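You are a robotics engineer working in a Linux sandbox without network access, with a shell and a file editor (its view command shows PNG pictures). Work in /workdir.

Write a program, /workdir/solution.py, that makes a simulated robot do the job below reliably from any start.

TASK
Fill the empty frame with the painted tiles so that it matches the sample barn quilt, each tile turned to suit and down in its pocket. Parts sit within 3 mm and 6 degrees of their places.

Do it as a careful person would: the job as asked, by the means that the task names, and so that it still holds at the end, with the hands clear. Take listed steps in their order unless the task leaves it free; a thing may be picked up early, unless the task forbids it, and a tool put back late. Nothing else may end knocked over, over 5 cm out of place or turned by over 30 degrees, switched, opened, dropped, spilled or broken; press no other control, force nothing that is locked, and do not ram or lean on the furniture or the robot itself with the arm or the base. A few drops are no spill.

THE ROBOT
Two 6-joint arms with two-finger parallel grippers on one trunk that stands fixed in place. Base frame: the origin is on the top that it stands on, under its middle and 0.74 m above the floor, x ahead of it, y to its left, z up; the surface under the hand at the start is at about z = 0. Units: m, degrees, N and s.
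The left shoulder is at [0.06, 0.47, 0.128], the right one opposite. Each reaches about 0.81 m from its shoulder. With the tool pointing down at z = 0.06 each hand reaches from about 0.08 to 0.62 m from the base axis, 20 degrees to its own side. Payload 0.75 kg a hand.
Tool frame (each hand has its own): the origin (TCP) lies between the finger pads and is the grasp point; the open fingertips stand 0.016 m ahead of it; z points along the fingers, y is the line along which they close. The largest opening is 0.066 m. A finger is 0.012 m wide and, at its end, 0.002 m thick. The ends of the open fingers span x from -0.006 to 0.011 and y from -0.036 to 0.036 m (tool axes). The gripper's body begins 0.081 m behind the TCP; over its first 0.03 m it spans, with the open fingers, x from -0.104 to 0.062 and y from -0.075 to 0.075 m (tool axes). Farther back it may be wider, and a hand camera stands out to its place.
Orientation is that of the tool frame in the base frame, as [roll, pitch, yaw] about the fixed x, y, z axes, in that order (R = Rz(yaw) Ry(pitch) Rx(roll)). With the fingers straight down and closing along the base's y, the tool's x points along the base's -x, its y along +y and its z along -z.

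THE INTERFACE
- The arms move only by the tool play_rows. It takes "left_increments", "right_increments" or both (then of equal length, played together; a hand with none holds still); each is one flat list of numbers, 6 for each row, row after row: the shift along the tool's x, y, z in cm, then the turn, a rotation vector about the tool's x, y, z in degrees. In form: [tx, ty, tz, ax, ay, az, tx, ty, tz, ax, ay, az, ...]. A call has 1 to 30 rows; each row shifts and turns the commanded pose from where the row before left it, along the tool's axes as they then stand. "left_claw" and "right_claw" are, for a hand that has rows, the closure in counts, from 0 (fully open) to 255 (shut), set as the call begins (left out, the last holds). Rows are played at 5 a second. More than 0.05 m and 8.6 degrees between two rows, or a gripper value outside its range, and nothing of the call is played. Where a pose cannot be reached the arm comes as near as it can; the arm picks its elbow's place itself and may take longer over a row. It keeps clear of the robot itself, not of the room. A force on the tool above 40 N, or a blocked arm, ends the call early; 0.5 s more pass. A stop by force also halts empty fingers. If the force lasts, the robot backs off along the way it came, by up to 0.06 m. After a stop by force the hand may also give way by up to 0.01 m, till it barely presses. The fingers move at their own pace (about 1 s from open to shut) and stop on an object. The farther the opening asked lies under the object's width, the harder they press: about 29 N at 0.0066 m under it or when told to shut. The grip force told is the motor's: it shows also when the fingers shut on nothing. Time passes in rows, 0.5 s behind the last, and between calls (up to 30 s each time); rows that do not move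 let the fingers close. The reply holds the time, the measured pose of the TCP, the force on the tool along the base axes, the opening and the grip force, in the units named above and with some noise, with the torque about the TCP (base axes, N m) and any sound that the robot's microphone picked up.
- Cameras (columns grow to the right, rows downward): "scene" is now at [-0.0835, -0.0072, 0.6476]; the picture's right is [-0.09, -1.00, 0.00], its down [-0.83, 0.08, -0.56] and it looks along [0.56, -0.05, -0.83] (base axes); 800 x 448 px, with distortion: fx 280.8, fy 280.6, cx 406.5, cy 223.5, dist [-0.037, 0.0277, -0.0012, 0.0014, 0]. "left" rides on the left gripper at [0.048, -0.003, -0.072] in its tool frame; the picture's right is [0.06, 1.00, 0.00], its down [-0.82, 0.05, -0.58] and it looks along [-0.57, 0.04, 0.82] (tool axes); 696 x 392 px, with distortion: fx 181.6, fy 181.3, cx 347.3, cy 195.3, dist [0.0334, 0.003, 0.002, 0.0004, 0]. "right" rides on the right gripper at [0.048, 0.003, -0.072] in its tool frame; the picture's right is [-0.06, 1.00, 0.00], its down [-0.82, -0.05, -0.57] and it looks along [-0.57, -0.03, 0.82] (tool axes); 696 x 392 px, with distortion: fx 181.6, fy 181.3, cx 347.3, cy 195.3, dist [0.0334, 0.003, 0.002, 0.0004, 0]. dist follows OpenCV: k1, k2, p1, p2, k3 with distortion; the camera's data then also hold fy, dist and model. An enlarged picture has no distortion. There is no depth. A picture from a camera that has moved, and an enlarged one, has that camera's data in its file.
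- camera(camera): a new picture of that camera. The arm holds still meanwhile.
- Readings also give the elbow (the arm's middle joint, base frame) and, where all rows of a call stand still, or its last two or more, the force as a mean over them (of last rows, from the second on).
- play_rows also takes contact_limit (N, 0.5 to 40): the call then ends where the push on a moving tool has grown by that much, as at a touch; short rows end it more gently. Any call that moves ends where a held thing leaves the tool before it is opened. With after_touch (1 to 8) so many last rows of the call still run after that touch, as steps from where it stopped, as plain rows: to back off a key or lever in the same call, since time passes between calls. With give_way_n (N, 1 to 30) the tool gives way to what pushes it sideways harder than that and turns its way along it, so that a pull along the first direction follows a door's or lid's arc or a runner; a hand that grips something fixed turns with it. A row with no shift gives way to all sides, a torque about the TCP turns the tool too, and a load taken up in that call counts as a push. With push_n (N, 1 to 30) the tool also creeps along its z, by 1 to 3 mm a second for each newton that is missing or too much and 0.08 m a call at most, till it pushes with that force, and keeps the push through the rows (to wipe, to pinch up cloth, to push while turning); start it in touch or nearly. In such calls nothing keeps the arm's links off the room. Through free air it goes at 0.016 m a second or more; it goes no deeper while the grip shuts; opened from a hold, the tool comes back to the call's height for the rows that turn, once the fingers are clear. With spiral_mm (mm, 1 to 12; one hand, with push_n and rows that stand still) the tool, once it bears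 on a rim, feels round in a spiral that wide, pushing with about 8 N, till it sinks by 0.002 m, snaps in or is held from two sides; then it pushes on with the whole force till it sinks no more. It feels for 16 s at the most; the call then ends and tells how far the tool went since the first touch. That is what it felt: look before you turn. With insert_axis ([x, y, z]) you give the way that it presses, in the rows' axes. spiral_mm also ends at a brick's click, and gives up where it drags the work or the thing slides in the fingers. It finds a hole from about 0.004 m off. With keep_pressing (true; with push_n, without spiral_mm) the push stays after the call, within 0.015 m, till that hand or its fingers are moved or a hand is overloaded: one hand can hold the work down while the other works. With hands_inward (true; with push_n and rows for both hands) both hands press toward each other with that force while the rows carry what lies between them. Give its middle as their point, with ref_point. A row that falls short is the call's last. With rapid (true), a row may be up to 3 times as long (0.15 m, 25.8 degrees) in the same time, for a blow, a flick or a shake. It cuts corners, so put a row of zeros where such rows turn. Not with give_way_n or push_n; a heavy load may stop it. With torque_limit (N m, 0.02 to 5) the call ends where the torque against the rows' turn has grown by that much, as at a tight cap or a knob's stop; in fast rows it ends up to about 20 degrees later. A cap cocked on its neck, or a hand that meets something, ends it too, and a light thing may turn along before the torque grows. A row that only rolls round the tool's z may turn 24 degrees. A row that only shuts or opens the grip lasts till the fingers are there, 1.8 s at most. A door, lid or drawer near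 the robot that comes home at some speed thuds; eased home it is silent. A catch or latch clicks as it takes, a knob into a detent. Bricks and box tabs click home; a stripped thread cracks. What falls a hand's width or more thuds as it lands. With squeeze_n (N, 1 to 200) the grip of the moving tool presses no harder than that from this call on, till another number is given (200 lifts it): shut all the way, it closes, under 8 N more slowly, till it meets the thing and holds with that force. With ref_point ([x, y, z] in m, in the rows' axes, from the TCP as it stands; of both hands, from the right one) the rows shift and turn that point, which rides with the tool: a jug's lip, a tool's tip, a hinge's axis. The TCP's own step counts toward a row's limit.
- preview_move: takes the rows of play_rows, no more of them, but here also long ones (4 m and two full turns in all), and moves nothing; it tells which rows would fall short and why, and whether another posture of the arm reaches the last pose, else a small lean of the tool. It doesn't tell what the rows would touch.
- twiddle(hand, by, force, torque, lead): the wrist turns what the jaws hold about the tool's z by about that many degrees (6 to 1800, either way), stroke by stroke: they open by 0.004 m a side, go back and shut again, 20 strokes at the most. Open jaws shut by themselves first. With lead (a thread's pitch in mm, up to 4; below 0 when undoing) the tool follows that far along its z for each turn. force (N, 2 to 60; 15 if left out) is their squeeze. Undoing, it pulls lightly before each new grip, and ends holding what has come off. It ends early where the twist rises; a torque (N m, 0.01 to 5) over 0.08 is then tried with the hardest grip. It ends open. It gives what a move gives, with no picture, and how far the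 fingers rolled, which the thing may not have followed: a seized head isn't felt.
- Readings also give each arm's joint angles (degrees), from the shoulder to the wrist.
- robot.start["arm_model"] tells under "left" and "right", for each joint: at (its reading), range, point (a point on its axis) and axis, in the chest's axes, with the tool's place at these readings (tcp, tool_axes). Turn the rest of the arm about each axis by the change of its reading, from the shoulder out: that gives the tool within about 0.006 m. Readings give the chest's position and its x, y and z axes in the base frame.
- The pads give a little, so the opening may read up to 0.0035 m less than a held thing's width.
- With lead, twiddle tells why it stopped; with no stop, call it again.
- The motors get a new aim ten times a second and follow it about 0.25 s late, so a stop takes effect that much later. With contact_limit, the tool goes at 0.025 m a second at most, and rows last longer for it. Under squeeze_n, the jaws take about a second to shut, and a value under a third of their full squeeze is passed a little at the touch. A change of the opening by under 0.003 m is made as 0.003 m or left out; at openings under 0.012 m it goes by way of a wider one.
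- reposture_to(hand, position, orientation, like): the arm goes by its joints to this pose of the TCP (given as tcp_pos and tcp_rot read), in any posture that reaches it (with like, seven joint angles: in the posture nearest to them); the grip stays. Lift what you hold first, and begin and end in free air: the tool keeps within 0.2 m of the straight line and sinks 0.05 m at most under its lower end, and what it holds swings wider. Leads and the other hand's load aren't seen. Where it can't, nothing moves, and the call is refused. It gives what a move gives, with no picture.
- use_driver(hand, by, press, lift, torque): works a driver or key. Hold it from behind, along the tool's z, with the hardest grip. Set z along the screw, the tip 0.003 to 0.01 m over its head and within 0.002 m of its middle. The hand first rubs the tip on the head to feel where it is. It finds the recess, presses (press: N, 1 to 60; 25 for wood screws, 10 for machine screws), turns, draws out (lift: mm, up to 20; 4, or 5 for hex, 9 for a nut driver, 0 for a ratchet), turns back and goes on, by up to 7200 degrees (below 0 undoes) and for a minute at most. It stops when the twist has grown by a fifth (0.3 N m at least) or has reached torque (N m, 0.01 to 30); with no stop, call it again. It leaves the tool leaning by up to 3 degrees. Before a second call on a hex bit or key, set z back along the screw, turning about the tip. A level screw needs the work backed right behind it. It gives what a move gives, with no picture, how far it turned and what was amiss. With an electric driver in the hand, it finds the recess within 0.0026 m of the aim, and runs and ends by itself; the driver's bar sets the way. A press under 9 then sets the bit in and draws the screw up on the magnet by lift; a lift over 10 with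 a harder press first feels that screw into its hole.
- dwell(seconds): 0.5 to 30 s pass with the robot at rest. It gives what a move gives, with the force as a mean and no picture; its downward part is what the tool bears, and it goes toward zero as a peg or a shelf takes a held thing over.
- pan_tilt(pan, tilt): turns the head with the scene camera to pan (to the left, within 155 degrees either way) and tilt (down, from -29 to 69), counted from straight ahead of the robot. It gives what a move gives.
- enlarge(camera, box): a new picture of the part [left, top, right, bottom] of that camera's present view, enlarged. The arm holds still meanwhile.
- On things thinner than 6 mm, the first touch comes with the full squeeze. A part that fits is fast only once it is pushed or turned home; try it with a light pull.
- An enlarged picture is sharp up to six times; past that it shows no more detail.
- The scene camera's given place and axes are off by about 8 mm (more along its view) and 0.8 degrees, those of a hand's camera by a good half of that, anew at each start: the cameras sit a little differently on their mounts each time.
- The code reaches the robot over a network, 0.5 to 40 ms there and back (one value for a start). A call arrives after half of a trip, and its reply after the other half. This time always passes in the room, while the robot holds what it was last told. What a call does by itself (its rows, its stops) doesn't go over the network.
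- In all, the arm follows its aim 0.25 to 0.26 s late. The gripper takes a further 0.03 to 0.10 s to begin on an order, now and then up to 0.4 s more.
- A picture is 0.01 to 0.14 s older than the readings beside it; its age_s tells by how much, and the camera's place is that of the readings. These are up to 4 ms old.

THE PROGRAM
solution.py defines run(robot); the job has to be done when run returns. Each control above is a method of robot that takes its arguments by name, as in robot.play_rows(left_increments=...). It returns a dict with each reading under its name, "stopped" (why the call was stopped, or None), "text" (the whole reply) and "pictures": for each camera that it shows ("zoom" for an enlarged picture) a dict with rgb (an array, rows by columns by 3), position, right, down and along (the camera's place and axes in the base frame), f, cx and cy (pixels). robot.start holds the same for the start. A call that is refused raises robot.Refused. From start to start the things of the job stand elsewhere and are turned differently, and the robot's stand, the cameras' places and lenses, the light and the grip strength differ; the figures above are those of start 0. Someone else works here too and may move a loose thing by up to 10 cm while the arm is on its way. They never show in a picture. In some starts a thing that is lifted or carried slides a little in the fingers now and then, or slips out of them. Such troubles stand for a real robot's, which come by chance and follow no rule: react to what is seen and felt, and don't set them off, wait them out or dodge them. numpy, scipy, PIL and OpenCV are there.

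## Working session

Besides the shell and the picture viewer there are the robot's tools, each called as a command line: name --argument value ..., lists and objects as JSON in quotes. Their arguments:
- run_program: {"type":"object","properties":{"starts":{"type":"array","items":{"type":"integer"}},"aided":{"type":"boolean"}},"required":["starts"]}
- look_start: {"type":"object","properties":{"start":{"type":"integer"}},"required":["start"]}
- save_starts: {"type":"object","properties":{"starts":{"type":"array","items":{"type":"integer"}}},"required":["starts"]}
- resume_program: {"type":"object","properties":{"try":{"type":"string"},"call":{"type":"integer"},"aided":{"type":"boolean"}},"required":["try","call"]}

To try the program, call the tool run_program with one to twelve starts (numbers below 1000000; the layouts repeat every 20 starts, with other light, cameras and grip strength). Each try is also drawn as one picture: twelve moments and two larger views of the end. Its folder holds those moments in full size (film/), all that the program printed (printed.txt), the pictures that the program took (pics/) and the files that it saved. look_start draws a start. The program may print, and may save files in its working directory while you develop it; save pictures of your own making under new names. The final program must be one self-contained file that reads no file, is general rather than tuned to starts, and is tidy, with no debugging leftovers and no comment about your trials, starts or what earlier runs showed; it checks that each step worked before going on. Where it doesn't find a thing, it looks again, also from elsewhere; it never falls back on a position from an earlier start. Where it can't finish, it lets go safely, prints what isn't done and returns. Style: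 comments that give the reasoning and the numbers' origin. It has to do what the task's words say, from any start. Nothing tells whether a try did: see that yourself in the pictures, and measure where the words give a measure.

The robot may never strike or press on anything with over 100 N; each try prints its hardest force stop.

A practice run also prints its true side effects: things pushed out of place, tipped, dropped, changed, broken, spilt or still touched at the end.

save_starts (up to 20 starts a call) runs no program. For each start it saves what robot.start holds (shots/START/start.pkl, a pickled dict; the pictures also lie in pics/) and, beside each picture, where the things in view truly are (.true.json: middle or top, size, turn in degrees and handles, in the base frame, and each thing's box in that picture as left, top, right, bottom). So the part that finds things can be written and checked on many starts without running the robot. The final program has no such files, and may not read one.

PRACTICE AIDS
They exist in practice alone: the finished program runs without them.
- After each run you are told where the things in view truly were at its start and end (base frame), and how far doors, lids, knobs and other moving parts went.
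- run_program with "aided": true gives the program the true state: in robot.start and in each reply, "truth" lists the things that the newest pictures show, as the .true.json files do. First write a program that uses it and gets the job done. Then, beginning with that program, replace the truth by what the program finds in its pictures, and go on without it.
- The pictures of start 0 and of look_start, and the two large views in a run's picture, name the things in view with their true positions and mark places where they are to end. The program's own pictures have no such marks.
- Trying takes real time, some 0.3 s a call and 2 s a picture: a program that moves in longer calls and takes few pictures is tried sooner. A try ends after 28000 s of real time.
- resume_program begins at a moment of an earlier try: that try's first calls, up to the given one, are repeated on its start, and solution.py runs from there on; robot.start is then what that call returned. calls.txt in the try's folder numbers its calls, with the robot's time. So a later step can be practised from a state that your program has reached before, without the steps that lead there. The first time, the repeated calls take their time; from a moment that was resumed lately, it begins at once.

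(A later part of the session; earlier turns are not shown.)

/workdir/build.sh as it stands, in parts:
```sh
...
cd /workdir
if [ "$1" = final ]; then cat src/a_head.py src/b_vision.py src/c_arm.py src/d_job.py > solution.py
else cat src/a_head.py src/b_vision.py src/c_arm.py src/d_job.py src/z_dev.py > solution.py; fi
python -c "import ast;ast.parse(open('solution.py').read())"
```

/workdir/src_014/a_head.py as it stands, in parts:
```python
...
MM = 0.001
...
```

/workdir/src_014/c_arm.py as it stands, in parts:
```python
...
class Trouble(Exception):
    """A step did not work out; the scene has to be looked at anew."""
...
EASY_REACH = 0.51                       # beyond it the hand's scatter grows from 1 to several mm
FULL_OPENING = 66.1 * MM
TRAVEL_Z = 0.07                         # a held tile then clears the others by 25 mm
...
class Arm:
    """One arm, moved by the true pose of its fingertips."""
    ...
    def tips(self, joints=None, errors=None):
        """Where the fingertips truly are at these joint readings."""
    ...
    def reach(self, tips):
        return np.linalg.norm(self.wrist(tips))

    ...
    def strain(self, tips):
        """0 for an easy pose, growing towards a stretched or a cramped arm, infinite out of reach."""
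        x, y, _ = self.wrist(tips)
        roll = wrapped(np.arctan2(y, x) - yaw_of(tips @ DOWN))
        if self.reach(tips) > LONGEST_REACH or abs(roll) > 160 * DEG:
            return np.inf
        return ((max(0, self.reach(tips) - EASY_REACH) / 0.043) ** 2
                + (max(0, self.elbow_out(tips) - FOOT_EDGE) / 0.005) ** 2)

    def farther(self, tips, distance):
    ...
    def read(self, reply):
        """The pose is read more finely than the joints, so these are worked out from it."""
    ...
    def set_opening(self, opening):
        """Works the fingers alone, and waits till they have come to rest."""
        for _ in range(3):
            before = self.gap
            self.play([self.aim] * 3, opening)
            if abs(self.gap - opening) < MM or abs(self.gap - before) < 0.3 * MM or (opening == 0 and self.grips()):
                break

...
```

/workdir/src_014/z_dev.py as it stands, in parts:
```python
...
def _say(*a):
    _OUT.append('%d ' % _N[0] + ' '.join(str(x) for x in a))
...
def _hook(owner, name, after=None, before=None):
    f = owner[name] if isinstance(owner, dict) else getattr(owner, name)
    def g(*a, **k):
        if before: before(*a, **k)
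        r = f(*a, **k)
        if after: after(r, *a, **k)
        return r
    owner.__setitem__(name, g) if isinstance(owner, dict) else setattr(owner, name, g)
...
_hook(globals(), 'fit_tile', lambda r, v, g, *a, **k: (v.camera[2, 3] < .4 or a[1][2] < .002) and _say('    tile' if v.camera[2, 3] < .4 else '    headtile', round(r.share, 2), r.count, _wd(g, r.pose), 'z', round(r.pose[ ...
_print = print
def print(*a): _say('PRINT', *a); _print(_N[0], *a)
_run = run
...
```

```bash
cd /workdir && grep -B22 "shifted too far" runs/014_*/trace.txt | grep "held\|TRY\|PRINT\|INSERT" | cut -c6-230; cat tmp/held.py; python tmp/held.py '014_*' | tail -30
```

```text
014_start35/trace.txt-212   held [-1.5 -0.2 -9.4] change [ 0.1 -0.1 -0.4 -0.5  1.9 -0.1] RESULT gap [-3.8  3.5] far [ 4.9 -2.6] z [7.6 7.5 8.7 8.6] yaw -0.1
014_start35/trace.txt-214   held [-1.8 -0.1 -9.2] change [-0.3  0.   0.2  0.   0.7  0.1] 
014_start35/trace.txt-214 TRY (1, 0) left close y el 62 tilt 9 1
014_start35/trace.txt-223   held [-2.  -0.2 -9.7] change [-0.2 -0.1 -0.4 -0.3  3.7  0.1] RESULT gap [-1.8  2.6] far [ 3.2 -2. ] z [7.6 6.4 8.9 7.7] yaw -0.6
014_start35/trace.txt-225   held [-2.1 -0.2 -9.4] change [-0.1 -0.   0.3  0.2  0.1  0. ] 
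014_start35/trace.txt:225 PRINT Looking again: the tile has shifted too far in the fingers
014_start35/trace.txt-402   held [ 3.2 -0.  -9.3] change [ 0.7 -0.  -2.3 -0.2  0.7 -0.2] 
014_start35/trace.txt-414 INSERT (2, 2) right lean 0 yaw 90
014_start35/trace.txt-417   held [  0.2  -0.3 -11.5] change [ 0.5 -0.3 -1.1 -0.6  0.4  0.1] 
014_start35/trace.txt:417 PRINT Looking again: the tile has shifted too far in the fingers
014_start39/trace.txt-221   held [ 0.8 -0.2 -4.8] change [ 0.   0.  -0.  -0.   1.3 -0.1] RESULT gap [0.3 1.6] far [ 0.6 -0.5] z [-0.5  0.4  1.4  2.4] yaw 0.1
014_start39/trace.txt-233 INSERT (2, 2) right lean 10 yaw 180
014_start39/trace.txt-236   held [  4.3  -0.4 -10.1] change [ 1.8 -0.4 -2.3  0.6  1.5  0.1] 
014_start39/trace.txt:236 PRINT Looking again: the tile has shifted too far in the fingers
014_start51/trace.txt-148   held [-0.4 -0.  -7.1] change [-0.3 -0.  -0.4 -0.   4.1  0.1] RESULT gap [-2.4  3.1] far [ 4.  -2.7] z [7.3 5.7 8.9 7.2] yaw -0.9
014_start51/trace.txt-150   held [-0.5 -0.  -7. ] change [-0.1  0.   0.1  0.1  0.6 -0.1] 
014_start51/trace.txt-150 TRY (1, 0) left close y el 59 tilt 7 1
014_start51/trace.txt-157   held [-0.8 -0.1 -7.4] change [-0.3 -0.  -0.4 -0.2  3.9  0.2] RESULT gap [-1.5  2.9] far [ 2.9 -2.3] z [7.3 6.  8.6 7.3] yaw -0.6
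014_start51/trace.txt-159   held [-0.8 -0.1 -7.3] change [-0.1 -0.   0.1 -0.2 -0.1  0. ] 
014_start51/trace.txt:159 PRINT Looking again: the tile has shifted too far in the fingers
import re,glob,sys,numpy as np,collections
D=collections.defaultdict(list)
for d in sorted(glob.glob('runs/'+sys.argv[1])):
    lean=None
    for l in open(d+'/trace.txt'):
        if ' PICK ' in l: lean=int(l.split()[-3]); first=True
        elif ' held [' in l and lean is not None and first:
            p=np.array(re.search(r'held \[(.*?)\]',l)[1].split(),float); ch=np.array(re.search(r'change \[(.*?)\]',l)[1].split(),float)
            D[abs(lean)].append((d[9:],lean,p,ch)); first=False
for k in sorted(D):
    P=np.array([np.r_[x[2],x[3]] for x in D[k]])
    print(k,len(P),'z',P[:,2].mean().round(2),P[:,2].std().round(2),'dz mean/sd',P[:,5].mean().round(2),P[:,5].std().round(2),'dx sd',P[:,3].std().round(2),'pivot sd',P[:,7].std().round(2))
for s in sorted({x[0] for k in D for x in D[k]}):
    P=np.array([np.r_[x[2],x[3]] for k in D for x in D[k] if x[0]==s]); print(s,'dx',P[:,3].round(0).astype(int),'dz',P[:,5].round(0).astype(int),'piv',P[:,7].round(0).astype(int))
0 146 z -6.81 1.27 dz mean/sd -0.82 1.07 dx sd 0.67 pivot sd 0.46
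10 56 z -6.9 1.41 dz mean/sd -0.69 1.11 dx sd 0.72 pivot sd 0.46
20 9 z -6.72 1.34 dz mean/sd -0.8 0.79 dx sd 0.74 pivot sd 0.37
30 7 z -6.49 0.82 dz mean/sd -0.84 0.62 dx sd 0.94 pivot sd 0.83
start23 dx [ 1  1  1  0  0  0  0  1  1  1  0  1  0  0  0  0 -1] dz [ 0 -1  0  2  0 -2  0  0  0 -2  0  0 -2  0 -1  3  0] piv [0 0 0 0 0 0 0 0 0 0 0 0 0 0 0 0 1]
start27 dx [ 0  0  1  0 -1  1  2  0  0  0  0  0  0  0  0  0] dz [-2 -1 -1 -2  0  0  5 -1 -1 -1 -1 -1 -1 -1 -1 -3] piv [ 0  0  1  1  0  1  0  0  1  0 -1  0  0  0  0  0]
start32 dx [ 0 -1  0  0  0  1  1  0  0  0  0  0  0  0  0  1  0  1  0] dz [-1 -1 -1 -1 -1 -1  0 -2  0  0 -1 -1 -1  0 -2  0 -2  0 -1] piv [ 1  0  0  0  1  1  0 -1  0  0  0  0  0  0  0  0  1 -1  0]
start33 dx [-1  0  0 -2  1 -1 -2 -1 -2 -1  1 -1  0  0  0  0  0 -1  0  0] dz [-1 -1  0 -3 -1  0  0 -1 -1  3 -2 -1 -1 -2 -1 -3 -1 -2 -1  0] piv [0 0 0 0 0 1 0 0 0 1 0 0 0 0 1 1 0 0 0 3]
start34 dx [ 1  1  0  0  1  0  0  0  2  1  1  1 -1  1  0  0  2  1] dz [-2 -1  0  0  0 -1  0  0 -2 -1 -1 -1 -2 -1 -1 -3 -1  0] piv [0 0 0 0 0 0 0 0 0 0 1 1 1 0 0 0 0 0]
start35 dx [ 0  0  0 -1 -1 -1  0  0  0  0  0  0  0  1  0  0 -1  0 -1  1] dz [-1  0 -1 -1 -2 -1 -1 -1 -1 -1 -2  0 -1  0 -1 -1 -2 -1  0 -2] piv [ 0 -1  0  0  0  0  0  0  0  0  0  0  0  0 -1  0  0  0  0  1]
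start38 dx [ 0 -1  0  0  0  0  0  0 -1 -1  0  0  0 -1  1  0  0  0] dz [-1 -2 -1 -1 -1 -1 -1 -2  0 -2 -1  0 -1  0 -1  0 -1 -1] piv [ 0  0  1  0  0  0  0  0  0  1  1  0  0  0 -1  0  0  0]
start39 dx [-1  0  0 -1  0  2  0  1  0 -1  1 -1  0  0  0  0  1 -1] dz [-1 -2 -1 -1  2 -2  3 -1 -1 -1  3 -1 -1 -3 -2  0 -3 -1] piv [ 0  0  0  0  0  2  0  0  0  0 -2  0  0  0  0  0  0  0]
start42 dx [ 0 -1 -1  0  0  1  0  0  0  0  0  0  0 -1  1  0  2] dz [ 0 -1 -1  0 -1 -1  0 -1  2 -1  0 -1 -1 -2  5  0  1] piv [-1  0  0  0  0  1  0  0 -2  0 -1  0  0  0 -2  0  0]
start45 dx [0 1 1 1 0 0 0 0 0 0 1 0 0 1 1 2 1 1] dz [ 0  0  0 -1  0  0  0  0 -1 -3  0 -1 -2 -2 -2 -1  0 -1] piv [ 0 -1  0  0  0  0  0  1  0  0  1  0  0  1  0  0  0 -1]
start46 dx [ 0  0  0  0  0  0  1  0  0 -1  0  0  0 -1  0  0 -2  0] dz [-1 -1  0 -1 -1 -1  0 -1 -1 -1  0 -1 -2 -2  0  0 -1 -1] piv [ 0  1  0  1  0  0  0  0  0  0 -1  0  1  0  0  0  0  0]
start51 dx [-1  0  0  1  2  0  0  1  1  0  1  0  0  1  0  1  0  0  1] dz [-1 -2 -2 -1 -1 -1  0 -1 -2  0 -1 -3 -1  0  0  0  0 -2 -1] piv [-1  0  0  0  0  0  0  0  0  0  0  0  0  0  0  0  0  0  0]
```

```bash
cd /workdir && python - <<'EOF'
p='src/c_arm.py'; s=open(p).read()
s=s.replace('''        return ((max(0, self.reach(tips) - EASY_REACH) / 0.043) ** 2
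''','''        return ((max(0, self.reach(tips) - EASY_REACH) / 0.043) ** 2
                + (max(0, CRAMPED_REACH - self.reach(tips)) / 0.02) ** 2
''')
s=s.replace('''FULL_OPENING = 66.1''','''CRAMPED_REACH = 0.23                    # at about 0.2 the hand meets the arm's own foot
FULL_OPENING = 66.1''')
open(p,'w').write(s)
p='src/z_dev.py'; s=open(p).read()
s=s.replace('''_print = print
''','''_DROPS = set()
_play = Arm.play
def _arm_fault(s, a, p, g):
    _FAULT['n'] = _FAULT.get('n', 0) + 1
    _FAULT['on'] = _FAULT['n'] in _DROPS
_hook(Job, 'insert', before=_arm_fault)
def _faulty(s, aims, opening=None):
    if not _FAULT.pop('on', 0): return _play(s, aims, opening)
    rng = np.random.default_rng(int(abs(s.home_tcp[0, 3]) * 1e4) + _FAULT['n'])
    k = int(rng.uniform(0.3, 0.9) * len(aims))
    _play(s, aims[:k]); _play(s, aims[k:k + 2], 0.05); _say('DROP', (s.tips()[:3, 3] / MM).round(), k, len(aims))
    s.set_opening(0); s.set_opening(0)
    raise Trouble('injected drop')
Arm.play = _faulty
_print = print
''')
s=s.replace("_DROPS = set()","_DROPS = {2, 6, 10, 14, 18}")
open(p,'w').write(s)
EOF
./build.sh; OMP_NUM_THREADS=1 python tmp/plan.py $(seq 0 19) | cut -c1-200
```

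```text
0 [310. -80.] 0 r-10 R551|r0|r10|r0|l0 R547|l-10 R542|r-20 H|r0|l20 H|r0|l0|l-10|r10 P579|r0|l0|l10|r0|r0
1 [324.  16.] 0 l0 E102|l0 R544|r10|r0 R545|l0|l-10|r0|r0|l0|l0|l0|r0|r0 H|l0|l0|r0|r0
2 [316. -66.] 0 l-10 R558|r0|r0|r0|l0|l-10|r-20 H|r0|r0|l0|l0 R547|l-10 R552|r0|r0|l0|l-10 R541|r0
3 [336. -74.] 0 l-10 R566|r0 R542|r0|r0|l0 R554|l-10 R549|r30 H|r0|r0|l0|l10|r0|r10|r0|l-10|r10 P568|r0
4 [324. -26.] 0 r10 H|l-10|l10 R547|r0|r0|l0|l0|r0|r0|l0|l0|l10|r0|l-10 P578|l0|r0|r0
5 [312.  32.] 0 l0|l0|r10 R544|r10|l0|l0|l0|r0|l20 H|l0|l0|r0|r0|r20 H|l0|l0|l10|r0
6 [314. -76.] 0 r-10 R556|r0|r0|r0|l0 R546|l-10 R540|r30 H|l-20 H|r0|r0|l0|l10|r0|r0|l0|l0 R544|l-10 R549|r0
7 [320. -66.] 0 r-10 R567|r0|r0|r0|l0 R540|l-10|r0|r0|l0|l-10|l10 R554|r10 P580|r10 E105|r0|l-10 R542|r0
8 [320. -56.] 0 l10 R543|r-10|r0|r0|l0|l-10|r0|r30 H|r0|l0|l0 R540|l10 R545|r10|r0|l0|l-10|r0
9 [304. -76.] 0 r-10 R550|r0|r0|r0|l0 R541|l-10|l30 H|r0|r0|l0|l10|r0|r-10 E102|l0|l0 R541|l-10 R546|r0
10 [312.  10.] 0 l0|l10 P564|r10|r0|l0|l0|r0|r0|l0|l0|l0|r0|r0 H|l0|r-10|l-10|r0
11 [330. -58.] 0 l10 R551|r0 R550|r0|r0|l0|l-10|l30 H|r0|r0|l0|l0 R546|l-20 H|r0|r0|r-10|r0|r0|r0
12 [296. -72.] 0 l10 R541|r-20 H|r0|r0|r0|l0|l-10|r0|r0|l0 P563|l0 R545|l10 R550|r0|r10|l-10|l-10 R540|r0
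13 [322. -16.] 0 r-10 H|l0 R543|r-10 P580 R547|r0 R543|r0|l0|l0|r0|r0 E100|l0|l0|l20 E105 H|r0|r0|l-10 P582|l0|l0|r0
14 [312.  44.] 0 l0|l0|l10|r10|l0|l0|r-10 P567|r0|l0 P560|l0|l0|r0|r-10 H|l0|r-10|r0|r0
15 [298. -72.] 0 r20 H|l10 R542|r0|r-20 H|r0|r0|l0|l-10|l20 H|r0|r0|l0|l10|l10 R551|r0|l0|r0|l-10 R540|r0
16 [322. -24.] 0 l0 R549|l10 R544|r10|r0 E101|l0|l0|r10 P587|r0|l10|l0|l-10|r0|r-10|l0|r0|r0
17 [300. -70.] 0 l10 R542|r0 P565|r0|r0|l0|l-10|r0 P564|r0|l0|l0 R545|r0|r0|r0|l0|l-10 P580 R540|r0
18 [320.  20.] 0 l0|l10|r10 R540|r0 R545|l0|l-10|r0|r-10|l0|l0|l0|r0|r0 H|l0|l0|r0|r0
19 [322. -74.] 0 r-10 R562|r0|r20 H|r0|r0 E106|l-10 P587|l-10 R542|r0|r0|l0|l10|r0|r0|l0|l0 R545|r0 P572|r0
[('H', 24), ('R53', 27), ('R54', 40), ('R55', 11), ('R56', 3), ('lean0', 232), ('lean10', 88)]
```

run_program --starts '[40,41,44,47,48,49,50,52,53,54,55,56]'

```text
start 40: the program ran to its end; ended at 1564 s after 767 calls; force stops 0; side effects: none; picture: runs/015_start40/film.png
truly, at the start (base frame, m): pink and yellow tile middle [0.281, 0.244, 0.018], turned -145.0 degrees; pink and yellow tile middle [0.524, 0.286, 0.015], turned 60.0 degrees; pink and yellow tile middle [0.493, -0.071, 0.018], turned 133.0 degrees; pink and yellow tile middle [0.22, 0.109, 0.018], turned 107.0 degrees; teal and cream tile middle [0.367, 0.231, 0.018], turned -87.0 degrees; teal and cream tile middle [0.412, 0.072, 0.018], turned -69.0 degrees; teal and cream tile middle [0.213, -0.309, 0.018], turned 128.0 degrees; teal and cream tile middle [0.363, -0.338, 0.018], turned -42.0 degrees; blue and cream tile middle [0.519, -0.325, 0.016], turned 172.0 degrees; blue and cream tile middle [0.502, 0.095, 0.018], turned -73.0 degrees; blue and cream tile middle [0.326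, -0.215, 0.018], turned -95.0 degrees; blue and cream tile middle [0.295, 0.127, 0.018], turned -24.0 degrees; red and cream tile middle [0.45, 0.331, 0.017], turned -163.0 degrees; red and cream tile middle [0.479, -0.425, 0.018], turned -176.0 degrees; red and cream tile middle [0.181, -0.225, 0.015], turned -119.0 degrees; red and cream tile middle [0.454, -0.144, 0.018], turned 0.0 degrees
truly, at the end (base frame, m): pink and yellow tile middle [0.338, -0.055, 0.024], turned 90.0 degrees; pink and yellow tile middle [0.338, -0.099, 0.024], turned 0.0 degrees; pink and yellow tile middle [0.492, -0.072, 0.018], turned 133.0 degrees; pink and yellow tile middle [0.294, -0.055, 0.024], turned -180.0 degrees; teal and cream tile middle [0.338, -0.01, 0.024], turned -180.0 degrees; teal and cream tile middle [0.25, -0.055, 0.024], turned -179.0 degrees; teal and cream tile middle [0.382, -0.097, 0.024], turned 0.0 degrees; teal and cream tile middle [0.295, -0.143, 0.024], turned -90.0 degrees; blue and cream tile middle [0.391, -0.208, 0.029], turned -164.0 degrees; blue and cream tile middle [0.382, -0.054, 0.024], turned -90.0 degrees; blue and cream tile middle [0.338, -0.142, 0.024], turned -179.0 degrees; blue and cream tile middle [0.294, -0.011, 0.024], turned 1.0 degrees; red and cream tile middle [0.382, -0.01, 0.024], turned -180.0 degrees; red and cream tile middle [0.383, -0.142, 0.024], turned 90.0 degrees; red and cream tile middle [0.25, -0.011, 0.024], turned -90.0 degrees; red and cream tile middle [0.251, -0.144, 0.024], turned 0.0 degrees
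67 Looking again: injected drop
187 Looking again: injected drop
298 Looking again: injected drop
406 Looking again: injected drop
546 Looking again: no tile in reach for the empty pockets
579 Looking again: no tile in reach for the empty pockets
610 Looking again: no tile in reach for the empty pockets
641 Looking again: no tile in reach for the empty pockets
672 Looking again: no tile in reach for the empty pockets
703 Looking again: no tile in reach for the empty pockets
734 Looking again: no tile in reach for the empty pockets
765 Looking again: no tile in reach for the empty pockets
767 Not done: pockets (row, column) [(2, 2), (3, 2)].
calls 767 real 4519 cpu 180 INSERT 17 TRY 13 SETDOWN 3 INSPECT 1 survey 13

start 41: the program ran to its end; ended at 1081 s after 520 calls; force stops 0; side effects: none; picture: runs/015_start41/film.png
truly, at the start (base frame, m): pink and yellow tile middle [0.473, 0.168, 0.018], turned 172.0 degrees; pink and yellow tile middle [0.32, 0.362, 0.018], turned -89.0 degrees; pink and yellow tile middle [0.455, -0.117, 0.018], turned -43.0 degrees; pink and yellow tile middle [0.476, 0.075, 0.018], turned 160.0 degrees; teal and cream tile middle [0.483, 0.385, 0.018], turned -92.0 degrees; teal and cream tile middle [0.487, 0.28, 0.018], turned -176.0 degrees; teal and cream tile middle [0.485, -0.306, 0.018], turned 170.0 degrees; teal and cream tile middle [0.344, -0.166, 0.018], turned 119.0 degrees; blue and cream tile middle [0.244, -0.296, 0.018], turned -134.0 degrees; blue and cream tile middle [0.223, 0.199, 0.018], turned 73.0 degrees; blue and cream tile middle [0.453, -0.219, 0.018], turned 161.0 degrees; blue and cream tile middle [0.329, 0.431, 0.017], turned -118.0 degrees; red and cream tile middle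 [0.257, 0.333, 0.018], turned 91.0 degrees; red and cream tile middle [0.369, -0.356, 0.018], turned -105.0 degrees; red and cream tile middle [0.243, -0.165, 0.018], turned 29.0 degrees; red and cream tile middle [0.502, -0.379, 0.017], turned 61.0 degrees
truly, at the end (base frame, m): pink and yellow tile middle [0.295, 0.003, 0.024], turned -90.0 degrees; pink and yellow tile middle [0.339, 0.048, 0.024], turned 90.0 degrees; pink and yellow tile middle [0.339, 0.004, 0.024], turned 0.0 degrees; pink and yellow tile middle [0.295, 0.048, 0.024], turned 180.0 degrees; teal and cream tile middle [0.251, 0.047, 0.024], turned 180.0 degrees; teal and cream tile middle [0.339, 0.092, 0.024], turned 90.0 degrees; teal and cream tile middle [0.294, -0.04, 0.024], turned -90.0 degrees; teal and cream tile middle [0.383, 0.004, 0.024], turned 0.0 degrees; blue and cream tile middle [0.339, -0.04, 0.024], turned 180.0 degrees; blue and cream tile middle [0.295, 0.092, 0.024], turned 0.0 degrees; blue and cream tile middle [0.383, 0.047, 0.024], turned -90.0 degrees; blue and cream tile middle [0.251, 0.004, 0.024], turned 90.0 degrees; red and cream tile middle [0.251, 0.091, 0.024], turned -90.0 degrees; red and cream tile middle [0.383, 0.091, 0.024], turned 180.0 degrees; red and cream tile middle [0.383, -0.041, 0.024], turned 90.0 degrees; red and cream tile middle [0.25, -0.041, 0.024], turned 0.0 degrees
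78 Looking again: injected drop
94 Looking again: the tile does not sit in the fingers
168 Looking again: injected drop
243 Looking again: injected drop
323 Looking again: injected drop
448 Looking again: injected drop
520 The quilt is complete.
calls 520 real 3191 cpu 92 INSERT 21 TRY 16 SETDOWN 3 INSPECT 3 survey 9

start 44: the program ran to its end; ended at 1171 s after 564 calls; force stops 0; side effects: none; picture: runs/015_start44/film.png
truly, at the start (base frame, m): pink and yellow tile middle [0.27, 0.359, 0.018], turned 141.0 degrees; pink and yellow tile middle [0.3, 0.278, 0.018], turned 130.0 degrees; pink and yellow tile middle [0.307, -0.282, 0.018], turned -142.0 degrees; pink and yellow tile middle [0.459, 0.123, 0.018], turned -81.0 degrees; teal and cream tile middle [0.469, 0.326, 0.018], turned 134.0 degrees; teal and cream tile middle [0.385, 0.336, 0.018], turned 59.0 degrees; teal and cream tile middle [0.497, -0.388, 0.018], turned -113.0 degrees; teal and cream tile middle [0.443, -0.307, 0.018], turned -98.0 degrees; blue and cream tile middle [0.461, -0.114, 0.018], turned -125.0 degrees; blue and cream tile middle [0.507, 0.239, 0.018], turned 142.0 degrees; blue and cream tile middle [0.331, -0.203, 0.018], turned 173.0 degrees; blue and cream tile middle [0.222, 0.171, 0.018], turned 86.0 degrees; red and cream tile middle [0.479, 0.033, 0.018], turned 32.0 degrees; red and cream tile middle [0.21, -0.192, 0.018], turned 133.0 degrees; red and cream tile middle [0.413, -0.38, 0.018], turned 108.0 degrees; red and cream tile middle [0.233, -0.363, 0.018], turned 140.0 degrees
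truly, at the end (base frame, m): pink and yellow tile middle [0.339, -0.003, 0.024], turned 90.0 degrees; pink and yellow tile middle [0.294, -0.003, 0.024], turned 180.0 degrees; pink and yellow tile middle [0.339, -0.047, 0.024], turned 0.0 degrees; pink and yellow tile middle [0.295, -0.046, 0.024], turned -90.0 degrees; teal and cream tile middle [0.251, -0.003, 0.024], turned 180.0 degrees; teal and cream tile middle [0.339, 0.041, 0.024], turned 90.0 degrees; teal and cream tile middle [0.383, -0.047, 0.024], turned 0.0 degrees; teal and cream tile middle [0.294, -0.09, 0.024], turned -90.0 degrees; blue and cream tile middle [0.339, -0.091, 0.024], turned 180.0 degrees; blue and cream tile middle [0.295, 0.041, 0.024], turned 0.0 degrees; blue and cream tile middle [0.25, -0.046, 0.024], turned 90.0 degrees; blue and cream tile middle [0.383, -0.003, 0.024], turned -90.0 degrees; red and cream tile middle [0.25, 0.042, 0.024], turned -90.0 degrees; red and cream tile middle [0.251, -0.091, 0.024], turned 0.0 degrees; red and cream tile middle [0.383, -0.09, 0.024], turned 180.0 degrees; red and cream tile middle [0.382, 0.041, 0.024], turned 180.0 degrees
80 Looking again: injected drop
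173 Looking again: the tile does not lie flat in its pocket
190 Looking again: the right arm stopped: stopped in row 6 (right hand): the held thing left the tool; the commanded pose is now the measured one
209 Looking again: injected drop
278 Looking again: injected drop
372 Looking again: injected drop
459 Looking again: injected drop
564 The quilt is complete.
calls 564 real 3505 cpu 120 INSERT 22 TRY 18 SETDOWN 6 INSPECT 1 survey 12

start 47: the program ran to its end; ended at 1170 s after 560 calls; force stops 0; side effects: none; picture: runs/015_start47/film.png
truly, at the start (base frame, m): pink and yellow tile middle [0.354, 0.178, 0.018], turned -130.0 degrees; pink and yellow tile middle [0.499, 0.297, 0.018], turned 33.0 degrees; pink and yellow tile middle [0.372, -0.317, 0.018], turned 115.0 degrees; pink and yellow tile middle [0.296, 0.317, 0.018], turned -162.0 degrees; teal and cream tile middle [0.444, 0.082, 0.018], turned 116.0 degrees; teal and cream tile middle [0.482, -0.036, 0.018], turned 70.0 degrees; teal and cream tile middle [0.262, -0.434, 0.018], turned 4.0 degrees; teal and cream tile middle [0.434, -0.225, 0.018], turned -92.0 degrees; blue and cream tile middle [0.331, -0.405, 0.018], turned 87.0 degrees; blue and cream tile middle [0.225, 0.272, 0.018], turned 123.0 degrees; blue and cream tile middle [0.207, -0.221, 0.018], turned 122.0 degrees; blue and cream tile middle [0.416, 0.281, 0.018], turned 143.0 degrees; red and cream tile middle [0.494, -0.195, 0.018], turned -165.0 degrees; red and cream tile middle [0.457, -0.449, 0.018], turned -26.0 degrees; red and cream tile middle [0.204, -0.388, 0.018], turned 76.0 degrees; red and cream tile middle [0.48, -0.327, 0.018], turned -85.0 degrees
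truly, at the end (base frame, m): pink and yellow tile middle [0.294, -0.093, 0.024], turned -90.0 degrees; pink and yellow tile middle [0.339, -0.049, 0.024], turned 90.0 degrees; pink and yellow tile middle [0.339, -0.093, 0.024], turned 90.0 degrees; pink and yellow tile middle [0.295, -0.049, 0.024], turned 180.0 degrees; teal and cream tile middle [0.339, -0.006, 0.024], turned 90.0 degrees; teal and cream tile middle [0.25, -0.048, 0.024], turned 180.0 degrees; teal and cream tile middle [0.383, -0.094, 0.024], turned 0.0 degrees; teal and cream tile middle [0.294, -0.137, 0.024], turned -90.0 degrees; blue and cream tile middle [0.338, -0.138, 0.024], turned 180.0 degrees; blue and cream tile middle [0.295, -0.005, 0.024], turned 0.0 degrees; blue and cream tile middle [0.251, -0.092, 0.024], turned 90.0 degrees; blue and cream tile middle [0.383, -0.05, 0.024], turned -90.0 degrees; red and cream tile middle [0.383, -0.006, 0.024], turned 180.0 degrees; red and cream tile middle [0.25, -0.137, 0.024], turned 0.0 degrees; red and cream tile middle [0.251, -0.005, 0.024], turned -90.0 degrees; red and cream tile middle [0.382, -0.138, 0.024], turned 90.0 degrees
78 Looking again: injected drop
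112 Looking again: the tile does not sit in the fingers
176 Looking again: injected drop
251 Looking again: injected drop
342 Looking again: injected drop
463 Looking again: injected drop
560 The quilt is complete.
calls 560 real 3445 cpu 120 INSERT 22 TRY 16 SETDOWN 6 INSPECT 1 survey 11

start 48: the program ran to its end; ended at 1101 s after 537 calls; force stops 0; side effects: none; picture: runs/015_start48/film.png
truly, at the start (base frame, m): pink and yellow tile middle [0.437, 0.336, 0.015], turned 173.0 degrees; pink and yellow tile middle [0.176, 0.146, 0.015], turned -68.0 degrees; pink and yellow tile middle [0.344, -0.426, 0.018], turned 178.0 degrees; pink and yellow tile middle [0.49, 0.116, 0.018], turned -11.0 degrees; teal and cream tile middle [0.264, 0.2, 0.018], turned 111.0 degrees; teal and cream tile middle [0.509, 0.269, 0.018], turned -112.0 degrees; teal and cream tile middle [0.225, -0.317, 0.018], turned -119.0 degrees; teal and cream tile middle [0.33, -0.235, 0.018], turned -131.0 degrees; blue and cream tile middle [0.479, -0.124, 0.018], turned 171.0 degrees; blue and cream tile middle [0.36, 0.083, 0.018], turned -11.0 degrees; blue and cream tile middle [0.468, -0.001, 0.018], turned 71.0 degrees; blue and cream tile middle [0.323, 0.337, 0.015], turned 1.0 degrees; red and cream tile middle [0.286, 0.132, 0.018], turned 82.0 degrees; red and cream tile middle [0.499, -0.445, 0.018], turned 39.0 degrees; red and cream tile middle [0.3, -0.32, 0.018], turned 3.0 degrees; red and cream tile middle [0.282, -0.452, 0.018], turned 168.0 degrees
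truly, at the end (base frame, m): pink and yellow tile middle [0.339, -0.052, 0.024], turned 90.0 degrees; pink and yellow tile middle [0.294, -0.052, 0.024], turned -180.0 degrees; pink and yellow tile middle [0.339, -0.097, 0.024], turned 0.0 degrees; pink and yellow tile middle [0.294, -0.097, 0.024], turned 0.0 degrees; teal and cream tile middle [0.338, -0.009, 0.024], turned 90.0 degrees; teal and cream tile middle [0.25, -0.053, 0.024], turned 180.0 degrees; teal and cream tile middle [0.294, -0.14, 0.024], turned -90.0 degrees; teal and cream tile middle [0.383, -0.096, 0.024], turned 0.0 degrees; blue and cream tile middle [0.382, -0.052, 0.024], turned -90.0 degrees; blue and cream tile middle [0.294, -0.009, 0.024], turned 0.0 degrees; blue and cream tile middle [0.339, -0.14, 0.024], turned -180.0 degrees; blue and cream tile middle [0.25, -0.097, 0.024], turned 90.0 degrees; red and cream tile middle [0.25, -0.008, 0.024], turned -90.0 degrees; red and cream tile middle [0.25, -0.14, 0.024], turned 0.0 degrees; red and cream tile middle [0.382, -0.009, 0.024], turned -180.0 degrees; red and cream tile middle [0.382, -0.14, 0.024], turned 90.0 degrees
64 Looking again: injected drop
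138 Looking again: the red tile is not where it was
174 Looking again: injected drop
274 Looking again: injected drop
372 Looking again: injected drop
466 Looking again: injected drop
537 The quilt is complete.
calls 537 real 3318 cpu 103 INSERT 21 TRY 16 SETDOWN 5 INSPECT 0 survey 11

start 49: the program ran to its end; ended at 1033 s after 503 calls; force stops 0; side effects: none; picture: runs/015_start49/film.png
truly, at the start (base frame, m): pink and yellow tile middle [0.501, 0.154, 0.018], turned -52.0 degrees; pink and yellow tile middle [0.479, 0.019, 0.018], turned -17.0 degrees; pink and yellow tile middle [0.415, -0.217, 0.018], turned -58.0 degrees; pink and yellow tile middle [0.313, 0.331, 0.017], turned -129.0 degrees; teal and cream tile middle [0.213, 0.12, 0.018], turned -118.0 degrees; teal and cream tile middle [0.507, 0.25, 0.018], turned -149.0 degrees; teal and cream tile middle [0.219, -0.37, 0.018], turned -95.0 degrees; teal and cream tile middle [0.509, -0.42, 0.018], turned 155.0 degrees; blue and cream tile middle [0.419, -0.44, 0.018], turned -17.0 degrees; blue and cream tile middle [0.316, 0.088, 0.018], turned 12.0 degrees; blue and cream tile middle [0.225, -0.243, 0.018], turned 24.0 degrees; blue and cream tile middle [0.182, 0.187, 0.015], turned -88.0 degrees; red and cream tile middle [0.239, 0.282, 0.018], turned -136.0 degrees; red and cream tile middle [0.3, -0.388, 0.018], turned 109.0 degrees; red and cream tile middle [0.423, -0.312, 0.018], turned -118.0 degrees; red and cream tile middle [0.49, -0.304, 0.018], turned 7.0 degrees
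truly, at the end (base frame, m): pink and yellow tile middle [0.339, -0.048, 0.024], turned 90.0 degrees; pink and yellow tile middle [0.295, -0.092, 0.024], turned -90.0 degrees; pink and yellow tile middle [0.338, -0.093, 0.024], turned -1.0 degrees; pink and yellow tile middle [0.295, -0.048, 0.024], turned 180.0 degrees; teal and cream tile middle [0.251, -0.048, 0.024], turned 180.0 degrees; teal and cream tile middle [0.339, -0.004, 0.024], turned 90.0 degrees; teal and cream tile middle [0.295, -0.136, 0.024], turned -91.0 degrees; teal and cream tile middle [0.382, -0.093, 0.024], turned -1.0 degrees; blue and cream tile middle [0.338, -0.136, 0.024], turned 180.0 degrees; blue and cream tile middle [0.251, -0.091, 0.024], turned 90.0 degrees; blue and cream tile middle [0.383, -0.049, 0.024], turned -91.0 degrees; blue and cream tile middle [0.295, -0.004, 0.024], turned 0.0 degrees; red and cream tile middle [0.251, -0.003, 0.024], turned -90.0 degrees; red and cream tile middle [0.25, -0.136, 0.024], turned 0.0 degrees; red and cream tile middle [0.382, -0.137, 0.024], turned 90.0 degrees; red and cream tile middle [0.383, -0.005, 0.024], turned 179.0 degrees
63 Looking again: injected drop
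151 Looking again: injected drop
240 Looking again: injected drop
325 Looking again: injected drop
335 Looking again: the pink tile is not where it was
427 Looking again: injected drop
503 The quilt is complete.
calls 503 real 3100 cpu 87 INSERT 21 TRY 16 SETDOWN 4 INSPECT 3 survey 9

start 50: the program ran to its end; ended at 1197 s after 594 calls; force stops 0; side effects: none; picture: runs/015_start50/film.png
truly, at the start (base frame, m): pink and yellow tile middle [0.286, 0.28, 0.018], turned 72.0 degrees; pink and yellow tile middle [0.318, 0.397, 0.018], turned 80.0 degrees; pink and yellow tile middle [0.267, -0.357, 0.018], turned -59.0 degrees; pink and yellow tile middle [0.473, 0.285, 0.018], turned 62.0 degrees; teal and cream tile middle [0.461, -0.076, 0.018], turned -128.0 degrees; teal and cream tile middle [0.395, 0.301, 0.018], turned -177.0 degrees; teal and cream tile middle [0.478, -0.347, 0.018], turned 116.0 degrees; teal and cream tile middle [0.178, -0.228, 0.015], turned -122.0 degrees; blue and cream tile middle [0.479, 0.066, 0.018], turned -85.0 degrees; blue and cream tile middle [0.246, 0.358, 0.018], turned -3.0 degrees; blue and cream tile middle [0.471, -0.166, 0.018], turned 169.0 degrees; blue and cream tile middle [0.447, 0.42, 0.018], turned -171.0 degrees; red and cream tile middle [0.272, 0.166, 0.018], turned -174.0 degrees; red and cream tile middle [0.366, -0.328, 0.018], turned -124.0 degrees; red and cream tile middle [0.387, -0.118, 0.018], turned -162.0 degrees; red and cream tile middle [0.391, -0.218, 0.018], turned 103.0 degrees
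truly, at the end (base frame, m): pink and yellow tile middle [0.338, 0.005, 0.024], turned 0.0 degrees; pink and yellow tile middle [0.294, 0.049, 0.024], turned 180.0 degrees; pink and yellow tile middle [0.293, 0.005, 0.024], turned -90.0 degrees; pink and yellow tile middle [0.338, 0.049, 0.024], turned 90.0 degrees; teal and cream tile middle [0.25, 0.05, 0.024], turned 180.0 degrees; teal and cream tile middle [0.338, 0.093, 0.024], turned 90.0 degrees; teal and cream tile middle [0.382, 0.005, 0.024], turned 0.0 degrees; teal and cream tile middle [0.293, -0.039, 0.024], turned -90.0 degrees; blue and cream tile middle [0.383, 0.048, 0.024], turned -90.0 degrees; blue and cream tile middle [0.338, -0.039, 0.024], turned 179.0 degrees; blue and cream tile middle [0.25, 0.006, 0.024], turned 90.0 degrees; blue and cream tile middle [0.294, 0.093, 0.024], turned 0.0 degrees; red and cream tile middle [0.383, 0.092, 0.024], turned 180.0 degrees; red and cream tile middle [0.382, -0.039, 0.024], turned 90.0 degrees; red and cream tile middle [0.249, -0.039, 0.024], turned 0.0 degrees; red and cream tile middle [0.25, 0.094, 0.024], turned -90.0 degrees
62 Looking again: injected drop
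141 Looking again: injected drop
211 Looking again: injected drop
333 Looking again: injected drop
444 Looking again: injected drop
564 Looking again: no tile in reach for the empty pockets
594 The quilt is complete.
calls 594 real 3476 cpu 96 INSERT 21 TRY 16 SETDOWN 3 INSPECT 1 survey 9

start 52: the program ran to its end; ended at 1042 s after 497 calls; force stops 0; side effects: none; picture: runs/015_start52/film.png
truly, at the start (base frame, m): pink and yellow tile middle [0.346, 0.115, 0.018], turned 11.0 degrees; pink and yellow tile middle [0.261, 0.278, 0.018], turned -32.0 degrees; pink and yellow tile middle [0.179, -0.225, 0.015], turned 139.0 degrees; pink and yellow tile middle [0.451, 0.331, 0.016], turned -90.0 degrees; teal and cream tile middle [0.523, 0.215, 0.015], turned -93.0 degrees; teal and cream tile middle [0.196, 0.093, 0.018], turned -6.0 degrees; teal and cream tile middle [0.489, -0.249, 0.018], turned 69.0 degrees; teal and cream tile middle [0.348, -0.275, 0.018], turned -89.0 degrees; blue and cream tile middle [0.487, -0.033, 0.018], turned 52.0 degrees; blue and cream tile middle [0.419, 0.259, 0.018], turned 67.0 degrees; blue and cream tile middle [0.51, -0.345, 0.018], turned 47.0 degrees; blue and cream tile middle [0.507, 0.144, 0.018], turned -27.0 degrees; red and cream tile middle [0.368, 0.192, 0.018], turned -58.0 degrees; red and cream tile middle [0.222, -0.388, 0.018], turned 101.0 degrees; red and cream tile middle [0.449, -0.431, 0.018], turned -115.0 degrees; red and cream tile middle [0.259, -0.31, 0.018], turned 81.0 degrees
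truly, at the end (base frame, m): pink and yellow tile middle [0.337, -0.049, 0.024], turned 90.0 degrees; pink and yellow tile middle [0.293, -0.092, 0.024], turned 0.0 degrees; pink and yellow tile middle [0.337, -0.093, 0.024], turned 0.0 degrees; pink and yellow tile middle [0.293, -0.048, 0.024], turned 180.0 degrees; teal and cream tile middle [0.249, -0.048, 0.024], turned 180.0 degrees; teal and cream tile middle [0.337, -0.005, 0.024], turned 90.0 degrees; teal and cream tile middle [0.381, -0.093, 0.024], turned 0.0 degrees; teal and cream tile middle [0.292, -0.136, 0.024], turned -90.0 degrees; blue and cream tile middle [0.337, -0.136, 0.024], turned 180.0 degrees; blue and cream tile middle [0.293, -0.005, 0.024], turned 0.0 degrees; blue and cream tile middle [0.248, -0.092, 0.024], turned 90.0 degrees; blue and cream tile middle [0.381, -0.049, 0.024], turned -90.0 degrees; red and cream tile middle [0.382, -0.005, 0.024], turned 180.0 degrees; red and cream tile middle [0.249, -0.004, 0.024], turned -90.0 degrees; red and cream tile middle [0.248, -0.137, 0.024], turned 0.0 degrees; red and cream tile middle [0.381, -0.137, 0.024], turned 90.0 degrees
70 Looking again: injected drop
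170 Looking again: injected drop
247 Looking again: injected drop
352 Looking again: injected drop
428 Looking again: injected drop
497 The quilt is complete.
calls 497 real 3015 cpu 87 INSERT 21 TRY 16 SETDOWN 4 INSPECT 0 survey 8

start 53: the program ran to its end; ended at 1404 s after 672 calls; force stops 0; side effects: none; picture: runs/015_start53/film.png
truly, at the start (base frame, m): pink and yellow tile middle [0.363, 0.348, 0.018], turned 172.0 degrees; pink and yellow tile middle [0.182, 0.379, 0.015], turned 153.0 degrees; pink and yellow tile middle [0.345, -0.296, 0.018], turned -19.0 degrees; pink and yellow tile middle [0.508, 0.223, 0.018], turned -148.0 degrees; teal and cream tile middle [0.438, 0.207, 0.018], turned 158.0 degrees; teal and cream tile middle [0.46, 0.337, 0.018], turned -56.0 degrees; teal and cream tile middle [0.282, -0.218, 0.018], turned 88.0 degrees; teal and cream tile middle [0.506, -0.302, 0.018], turned 130.0 degrees; blue and cream tile middle [0.203, -0.258, 0.018], turned -147.0 degrees; blue and cream tile middle [0.178, 0.187, 0.015], turned 129.0 degrees; blue and cream tile middle [0.48, -0.034, 0.018], turned -111.0 degrees; blue and cream tile middle [0.251, 0.113, 0.018], turned 92.0 degrees; red and cream tile middle [0.479, 0.048, 0.018], turned -9.0 degrees; red and cream tile middle [0.351, -0.188, 0.018], turned 7.0 degrees; red and cream tile middle [0.28, -0.424, 0.018], turned -114.0 degrees; red and cream tile middle [0.229, -0.341, 0.018], turned -94.0 degrees
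truly, at the end (base frame, m): pink and yellow tile middle [0.339, -0.002, 0.024], turned 90.0 degrees; pink and yellow tile middle [0.295, -0.001, 0.024], turned 180.0 degrees; pink and yellow tile middle [0.339, -0.046, 0.024], turned 0.0 degrees; pink and yellow tile middle [0.295, -0.046, 0.024], turned -90.0 degrees; teal and cream tile middle [0.251, -0.002, 0.024], turned 180.0 degrees; teal and cream tile middle [0.339, 0.042, 0.024], turned 89.0 degrees; teal and cream tile middle [0.383, -0.046, 0.024], turned 0.0 degrees; teal and cream tile middle [0.295, -0.089, 0.024], turned -90.0 degrees; blue and cream tile middle [0.25, -0.046, 0.024], turned 90.0 degrees; blue and cream tile middle [0.383, -0.002, 0.024], turned -90.0 degrees; blue and cream tile middle [0.339, -0.089, 0.024], turned 180.0 degrees; blue and cream tile middle [0.295, 0.043, 0.024], turned 0.0 degrees; red and cream tile middle [0.25, -0.089, 0.024], turned 90.0 degrees; red and cream tile middle [0.383, -0.09, 0.024], turned 90.0 degrees; red and cream tile middle [0.251, 0.042, 0.024], turned -90.0 degrees; red and cream tile middle [0.383, 0.042, 0.024], turned 180.0 degrees
80 Looking again: injected drop
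178 Looking again: injected drop
263 Looking again: injected drop
359 Looking again: injected drop
416 Looking again: the tile has shifted too far in the fingers
440 Looking again: injected drop
499 Looking again: the tile has shifted too far in the fingers
501 Looking again: the right arm stopped: out of reach
504 Looking again: the right arm stopped: out of reach
507 Looking again: the right arm stopped: out of reach
566 Looking again: the tile does not go into its pocket
672 The quilt is complete.
calls 672 real 4329 cpu 123 INSERT 24 TRY 22 SETDOWN 10 INSPECT 1 survey 12

start 54: the program ran to its end; ended at 1820 s after 922 calls; force stops 0; side effects: none; picture: runs/015_start54/film.png
truly, at the start (base frame, m): pink and yellow tile middle [0.341, 0.388, 0.018], turned -56.0 degrees; pink and yellow tile middle [0.331, 0.297, 0.018], turned -85.0 degrees; pink and yellow tile middle [0.47, -0.04, 0.018], turned -33.0 degrees; pink and yellow tile middle [0.196, 0.24, 0.018], turned -13.0 degrees; teal and cream tile middle [0.177, 0.1, 0.014], turned 177.0 degrees; teal and cream tile middle [0.47, 0.401, 0.018], turned 55.0 degrees; teal and cream tile middle [0.509, -0.19, 0.018], turned 146.0 degrees; teal and cream tile middle [0.304, -0.382, 0.016], turned 157.0 degrees; blue and cream tile middle [0.345, -0.293, 0.018], turned -101.0 degrees; blue and cream tile middle [0.483, 0.119, 0.018], turned 151.0 degrees; blue and cream tile middle [0.391, -0.129, 0.018], turned -157.0 degrees; blue and cream tile middle [0.47, 0.274, 0.018], turned -155.0 degrees; red and cream tile middle [0.406, 0.303, 0.018], turned -74.0 degrees; red and cream tile middle [0.501, -0.311, 0.018], turned -59.0 degrees; red and cream tile middle [0.194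, -0.287, 0.018], turned -10.0 degrees; red and cream tile middle [0.25, -0.219, 0.018], turned -144.0 degrees
truly, at the end (base frame, m): pink and yellow tile middle [0.339, 0.049, 0.024], turned 90.0 degrees; pink and yellow tile middle [0.295, 0.05, 0.024], turned 180.0 degrees; pink and yellow tile middle [0.339, 0.006, 0.024], turned 0.0 degrees; pink and yellow tile middle [0.295, 0.006, 0.024], turned -90.0 degrees; teal and cream tile middle [0.25, 0.049, 0.024], turned 180.0 degrees; teal and cream tile middle [0.339, 0.094, 0.024], turned 90.0 degrees; teal and cream tile middle [0.295, -0.038, 0.024], turned 0.0 degrees; teal and cream tile middle [0.383, 0.006, 0.024], turned 0.0 degrees; blue and cream tile middle [0.338, -0.038, 0.024], turned 180.0 degrees; blue and cream tile middle [0.294, 0.094, 0.024], turned 90.0 degrees; blue and cream tile middle [0.25, 0.006, 0.024], turned 90.0 degrees; blue and cream tile middle [0.383, 0.05, 0.024], turned -90.0 degrees; red and cream tile middle [0.383, 0.094, 0.024], turned 180.0 degrees; red and cream tile middle [0.25, 0.094, 0.024], turned -90.0 degrees; red and cream tile middle [0.293, -0.186, 0.029], turned 1.0 degrees; red and cream tile middle [0.383, -0.038, 0.024], turned 90.0 degrees
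63 Looking again: injected drop
134 Looking again: the tile does not lie flat in its pocket
166 Looking again: injected drop
215 Looking again: the tile does not lie flat in its pocket
308 Looking again: injected drop
441 Looking again: injected drop
588 Looking again: injected drop
701 Looking again: no tile in reach for the empty pockets
734 Looking again: no tile in reach for the empty pockets
765 Looking again: no tile in reach for the empty pockets
796 Looking again: no tile in reach for the empty pockets
827 Looking again: no tile in reach for the empty pockets
858 Looking again: no tile in reach for the empty pockets
889 Looking again: no tile in reach for the empty pockets
920 Looking again: no tile in reach for the empty pockets
922 Not done: pockets (row, column) [(3, 3)].
calls 922 real 5259 cpu 186 INSERT 22 TRY 17 SETDOWN 5 INSPECT 3 survey 16

start 55: the program ran to its end; ended at 1103 s after 530 calls; force stops 0; side effects: none; picture: runs/015_start55/film.png
truly, at the start (base frame, m): pink and yellow tile middle [0.51, 0.323, 0.018], turned 178.0 degrees; pink and yellow tile middle [0.355, 0.322, 0.018], turned 74.0 degrees; pink and yellow tile middle [0.466, 0.051, 0.018], turned -75.0 degrees; pink and yellow tile middle [0.525, 0.192, 0.015], turned -97.0 degrees; teal and cream tile middle [0.487, -0.07, 0.018], turned 123.0 degrees; teal and cream tile middle [0.45, 0.197, 0.018], turned 74.0 degrees; teal and cream tile middle [0.284, -0.392, 0.018], turned 57.0 degrees; teal and cream tile middle [0.408, -0.488, 0.015], turned -9.0 degrees; blue and cream tile middle [0.361, -0.235, 0.018], turned -78.0 degrees; blue and cream tile middle [0.343, 0.073, 0.018], turned -157.0 degrees; blue and cream tile middle [0.463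, -0.412, 0.018], turned -32.0 degrees; blue and cream tile middle [0.442, 0.315, 0.018], turned 155.0 degrees; red and cream tile middle [0.194, 0.216, 0.018], turned 75.0 degrees; red and cream tile middle [0.202, -0.365, 0.018], turned 107.0 degrees; red and cream tile middle [0.395, -0.423, 0.018], turned -164.0 degrees; red and cream tile middle [0.295, -0.284, 0.018], turned -1.0 degrees
truly, at the end (base frame, m): pink and yellow tile middle [0.339, -0.051, 0.024], turned 90.0 degrees; pink and yellow tile middle [0.295, -0.051, 0.024], turned 180.0 degrees; pink and yellow tile middle [0.338, -0.095, 0.024], turned 0.0 degrees; pink and yellow tile middle [0.295, -0.095, 0.024], turned -90.0 degrees; teal and cream tile middle [0.294, -0.138, 0.024], turned -90.0 degrees; teal and cream tile middle [0.25, -0.051, 0.024], turned -90.0 degrees; teal and cream tile middle [0.382, -0.095, 0.024], turned 0.0 degrees; teal and cream tile middle [0.339, -0.007, 0.024], turned 90.0 degrees; blue and cream tile middle [0.338, -0.139, 0.024], turned 180.0 degrees; blue and cream tile middle [0.294, -0.007, 0.024], turned 0.0 degrees; blue and cream tile middle [0.383, -0.052, 0.024], turned -90.0 degrees; blue and cream tile middle [0.25, -0.094, 0.024], turned 90.0 degrees; red and cream tile middle [0.383, -0.007, 0.024], turned 180.0 degrees; red and cream tile middle [0.251, -0.007, 0.024], turned -91.0 degrees; red and cream tile middle [0.25, -0.139, 0.024], turned 0.0 degrees; red and cream tile middle [0.382, -0.139, 0.024], turned 90.0 degrees
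79 Looking again: injected drop
150 Looking again: injected drop
256 Looking again: injected drop
352 Looking again: injected drop
458 Looking again: injected drop
530 The quilt is complete.
calls 530 real 3272 cpu 92 INSERT 21 TRY 16 SETDOWN 6 INSPECT 0 survey 9

start 56: the program ran to its end; ended at 1075 s after 520 calls; force stops 0; side effects: none; picture: runs/015_start56/film.png
truly, at the start (base frame, m): pink and yellow tile middle [0.408, 0.387, 0.015], turned -138.0 degrees; pink and yellow tile middle [0.358, 0.2, 0.018], turned -98.0 degrees; pink and yellow tile middle [0.477, -0.029, 0.018], turned -5.0 degrees; pink and yellow tile middle [0.52, 0.201, 0.016], turned -123.0 degrees; teal and cream tile middle [0.179, 0.177, 0.015], turned -9.0 degrees; teal and cream tile middle [0.483, 0.36, 0.018], turned 67.0 degrees; teal and cream tile middle [0.355, -0.328, 0.018], turned 60.0 degrees; teal and cream tile middle [0.186, -0.279, 0.016], turned -171.0 degrees; blue and cream tile middle [0.492, -0.438, 0.015], turned -147.0 degrees; blue and cream tile middle [0.178, 0.265, 0.015], turned -140.0 degrees; blue and cream tile middle [0.337, -0.422, 0.018], turned 48.0 degrees; blue and cream tile middle [0.341, 0.28, 0.018], turned -176.0 degrees; red and cream tile middle [0.432, 0.201, 0.018], turned 113.0 degrees; red and cream tile middle [0.419, -0.437, 0.015], turned -161.0 degrees; red and cream tile middle [0.467, -0.258, 0.018], turned -101.0 degrees; red and cream tile middle [0.261, -0.358, 0.018], turned 178.0 degrees
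truly, at the end (base frame, m): pink and yellow tile middle [0.294, -0.002, 0.024], turned 180.0 degrees; pink and yellow tile middle [0.338, -0.003, 0.024], turned 90.0 degrees; pink and yellow tile middle [0.338, -0.046, 0.024], turned 0.0 degrees; pink and yellow tile middle [0.294, -0.046, 0.024], turned -91.0 degrees; teal and cream tile middle [0.338, 0.041, 0.024], turned 89.0 degrees; teal and cream tile middle [0.25, -0.002, 0.024], turned -91.0 degrees; teal and cream tile middle [0.293, -0.09, 0.024], turned -90.0 degrees; teal and cream tile middle [0.382, -0.046, 0.024], turned 0.0 degrees; blue and cream tile middle [0.338, -0.09, 0.024], turned 179.0 degrees; blue and cream tile middle [0.295, 0.042, 0.024], turned 0.0 degrees; blue and cream tile middle [0.383, -0.002, 0.024], turned -90.0 degrees; blue and cream tile middle [0.251, -0.045, 0.024], turned 180.0 degrees; red and cream tile middle [0.383, 0.041, 0.024], turned 180.0 degrees; red and cream tile middle [0.382, -0.091, 0.024], turned 90.0 degrees; red and cream tile middle [0.251, 0.042, 0.024], turned -90.0 degrees; red and cream tile middle [0.25, -0.09, 0.024], turned 0.0 degrees
62 Looking again: injected drop
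154 Looking again: injected drop
243 Looking again: injected drop
255 Looking again: the blue tile is not where it was
328 Looking again: injected drop
449 Looking again: injected drop
520 The quilt is complete.
calls 520 real 3142 cpu 100 INSERT 21 TRY 16 SETDOWN 3 INSPECT 1 survey 10
```

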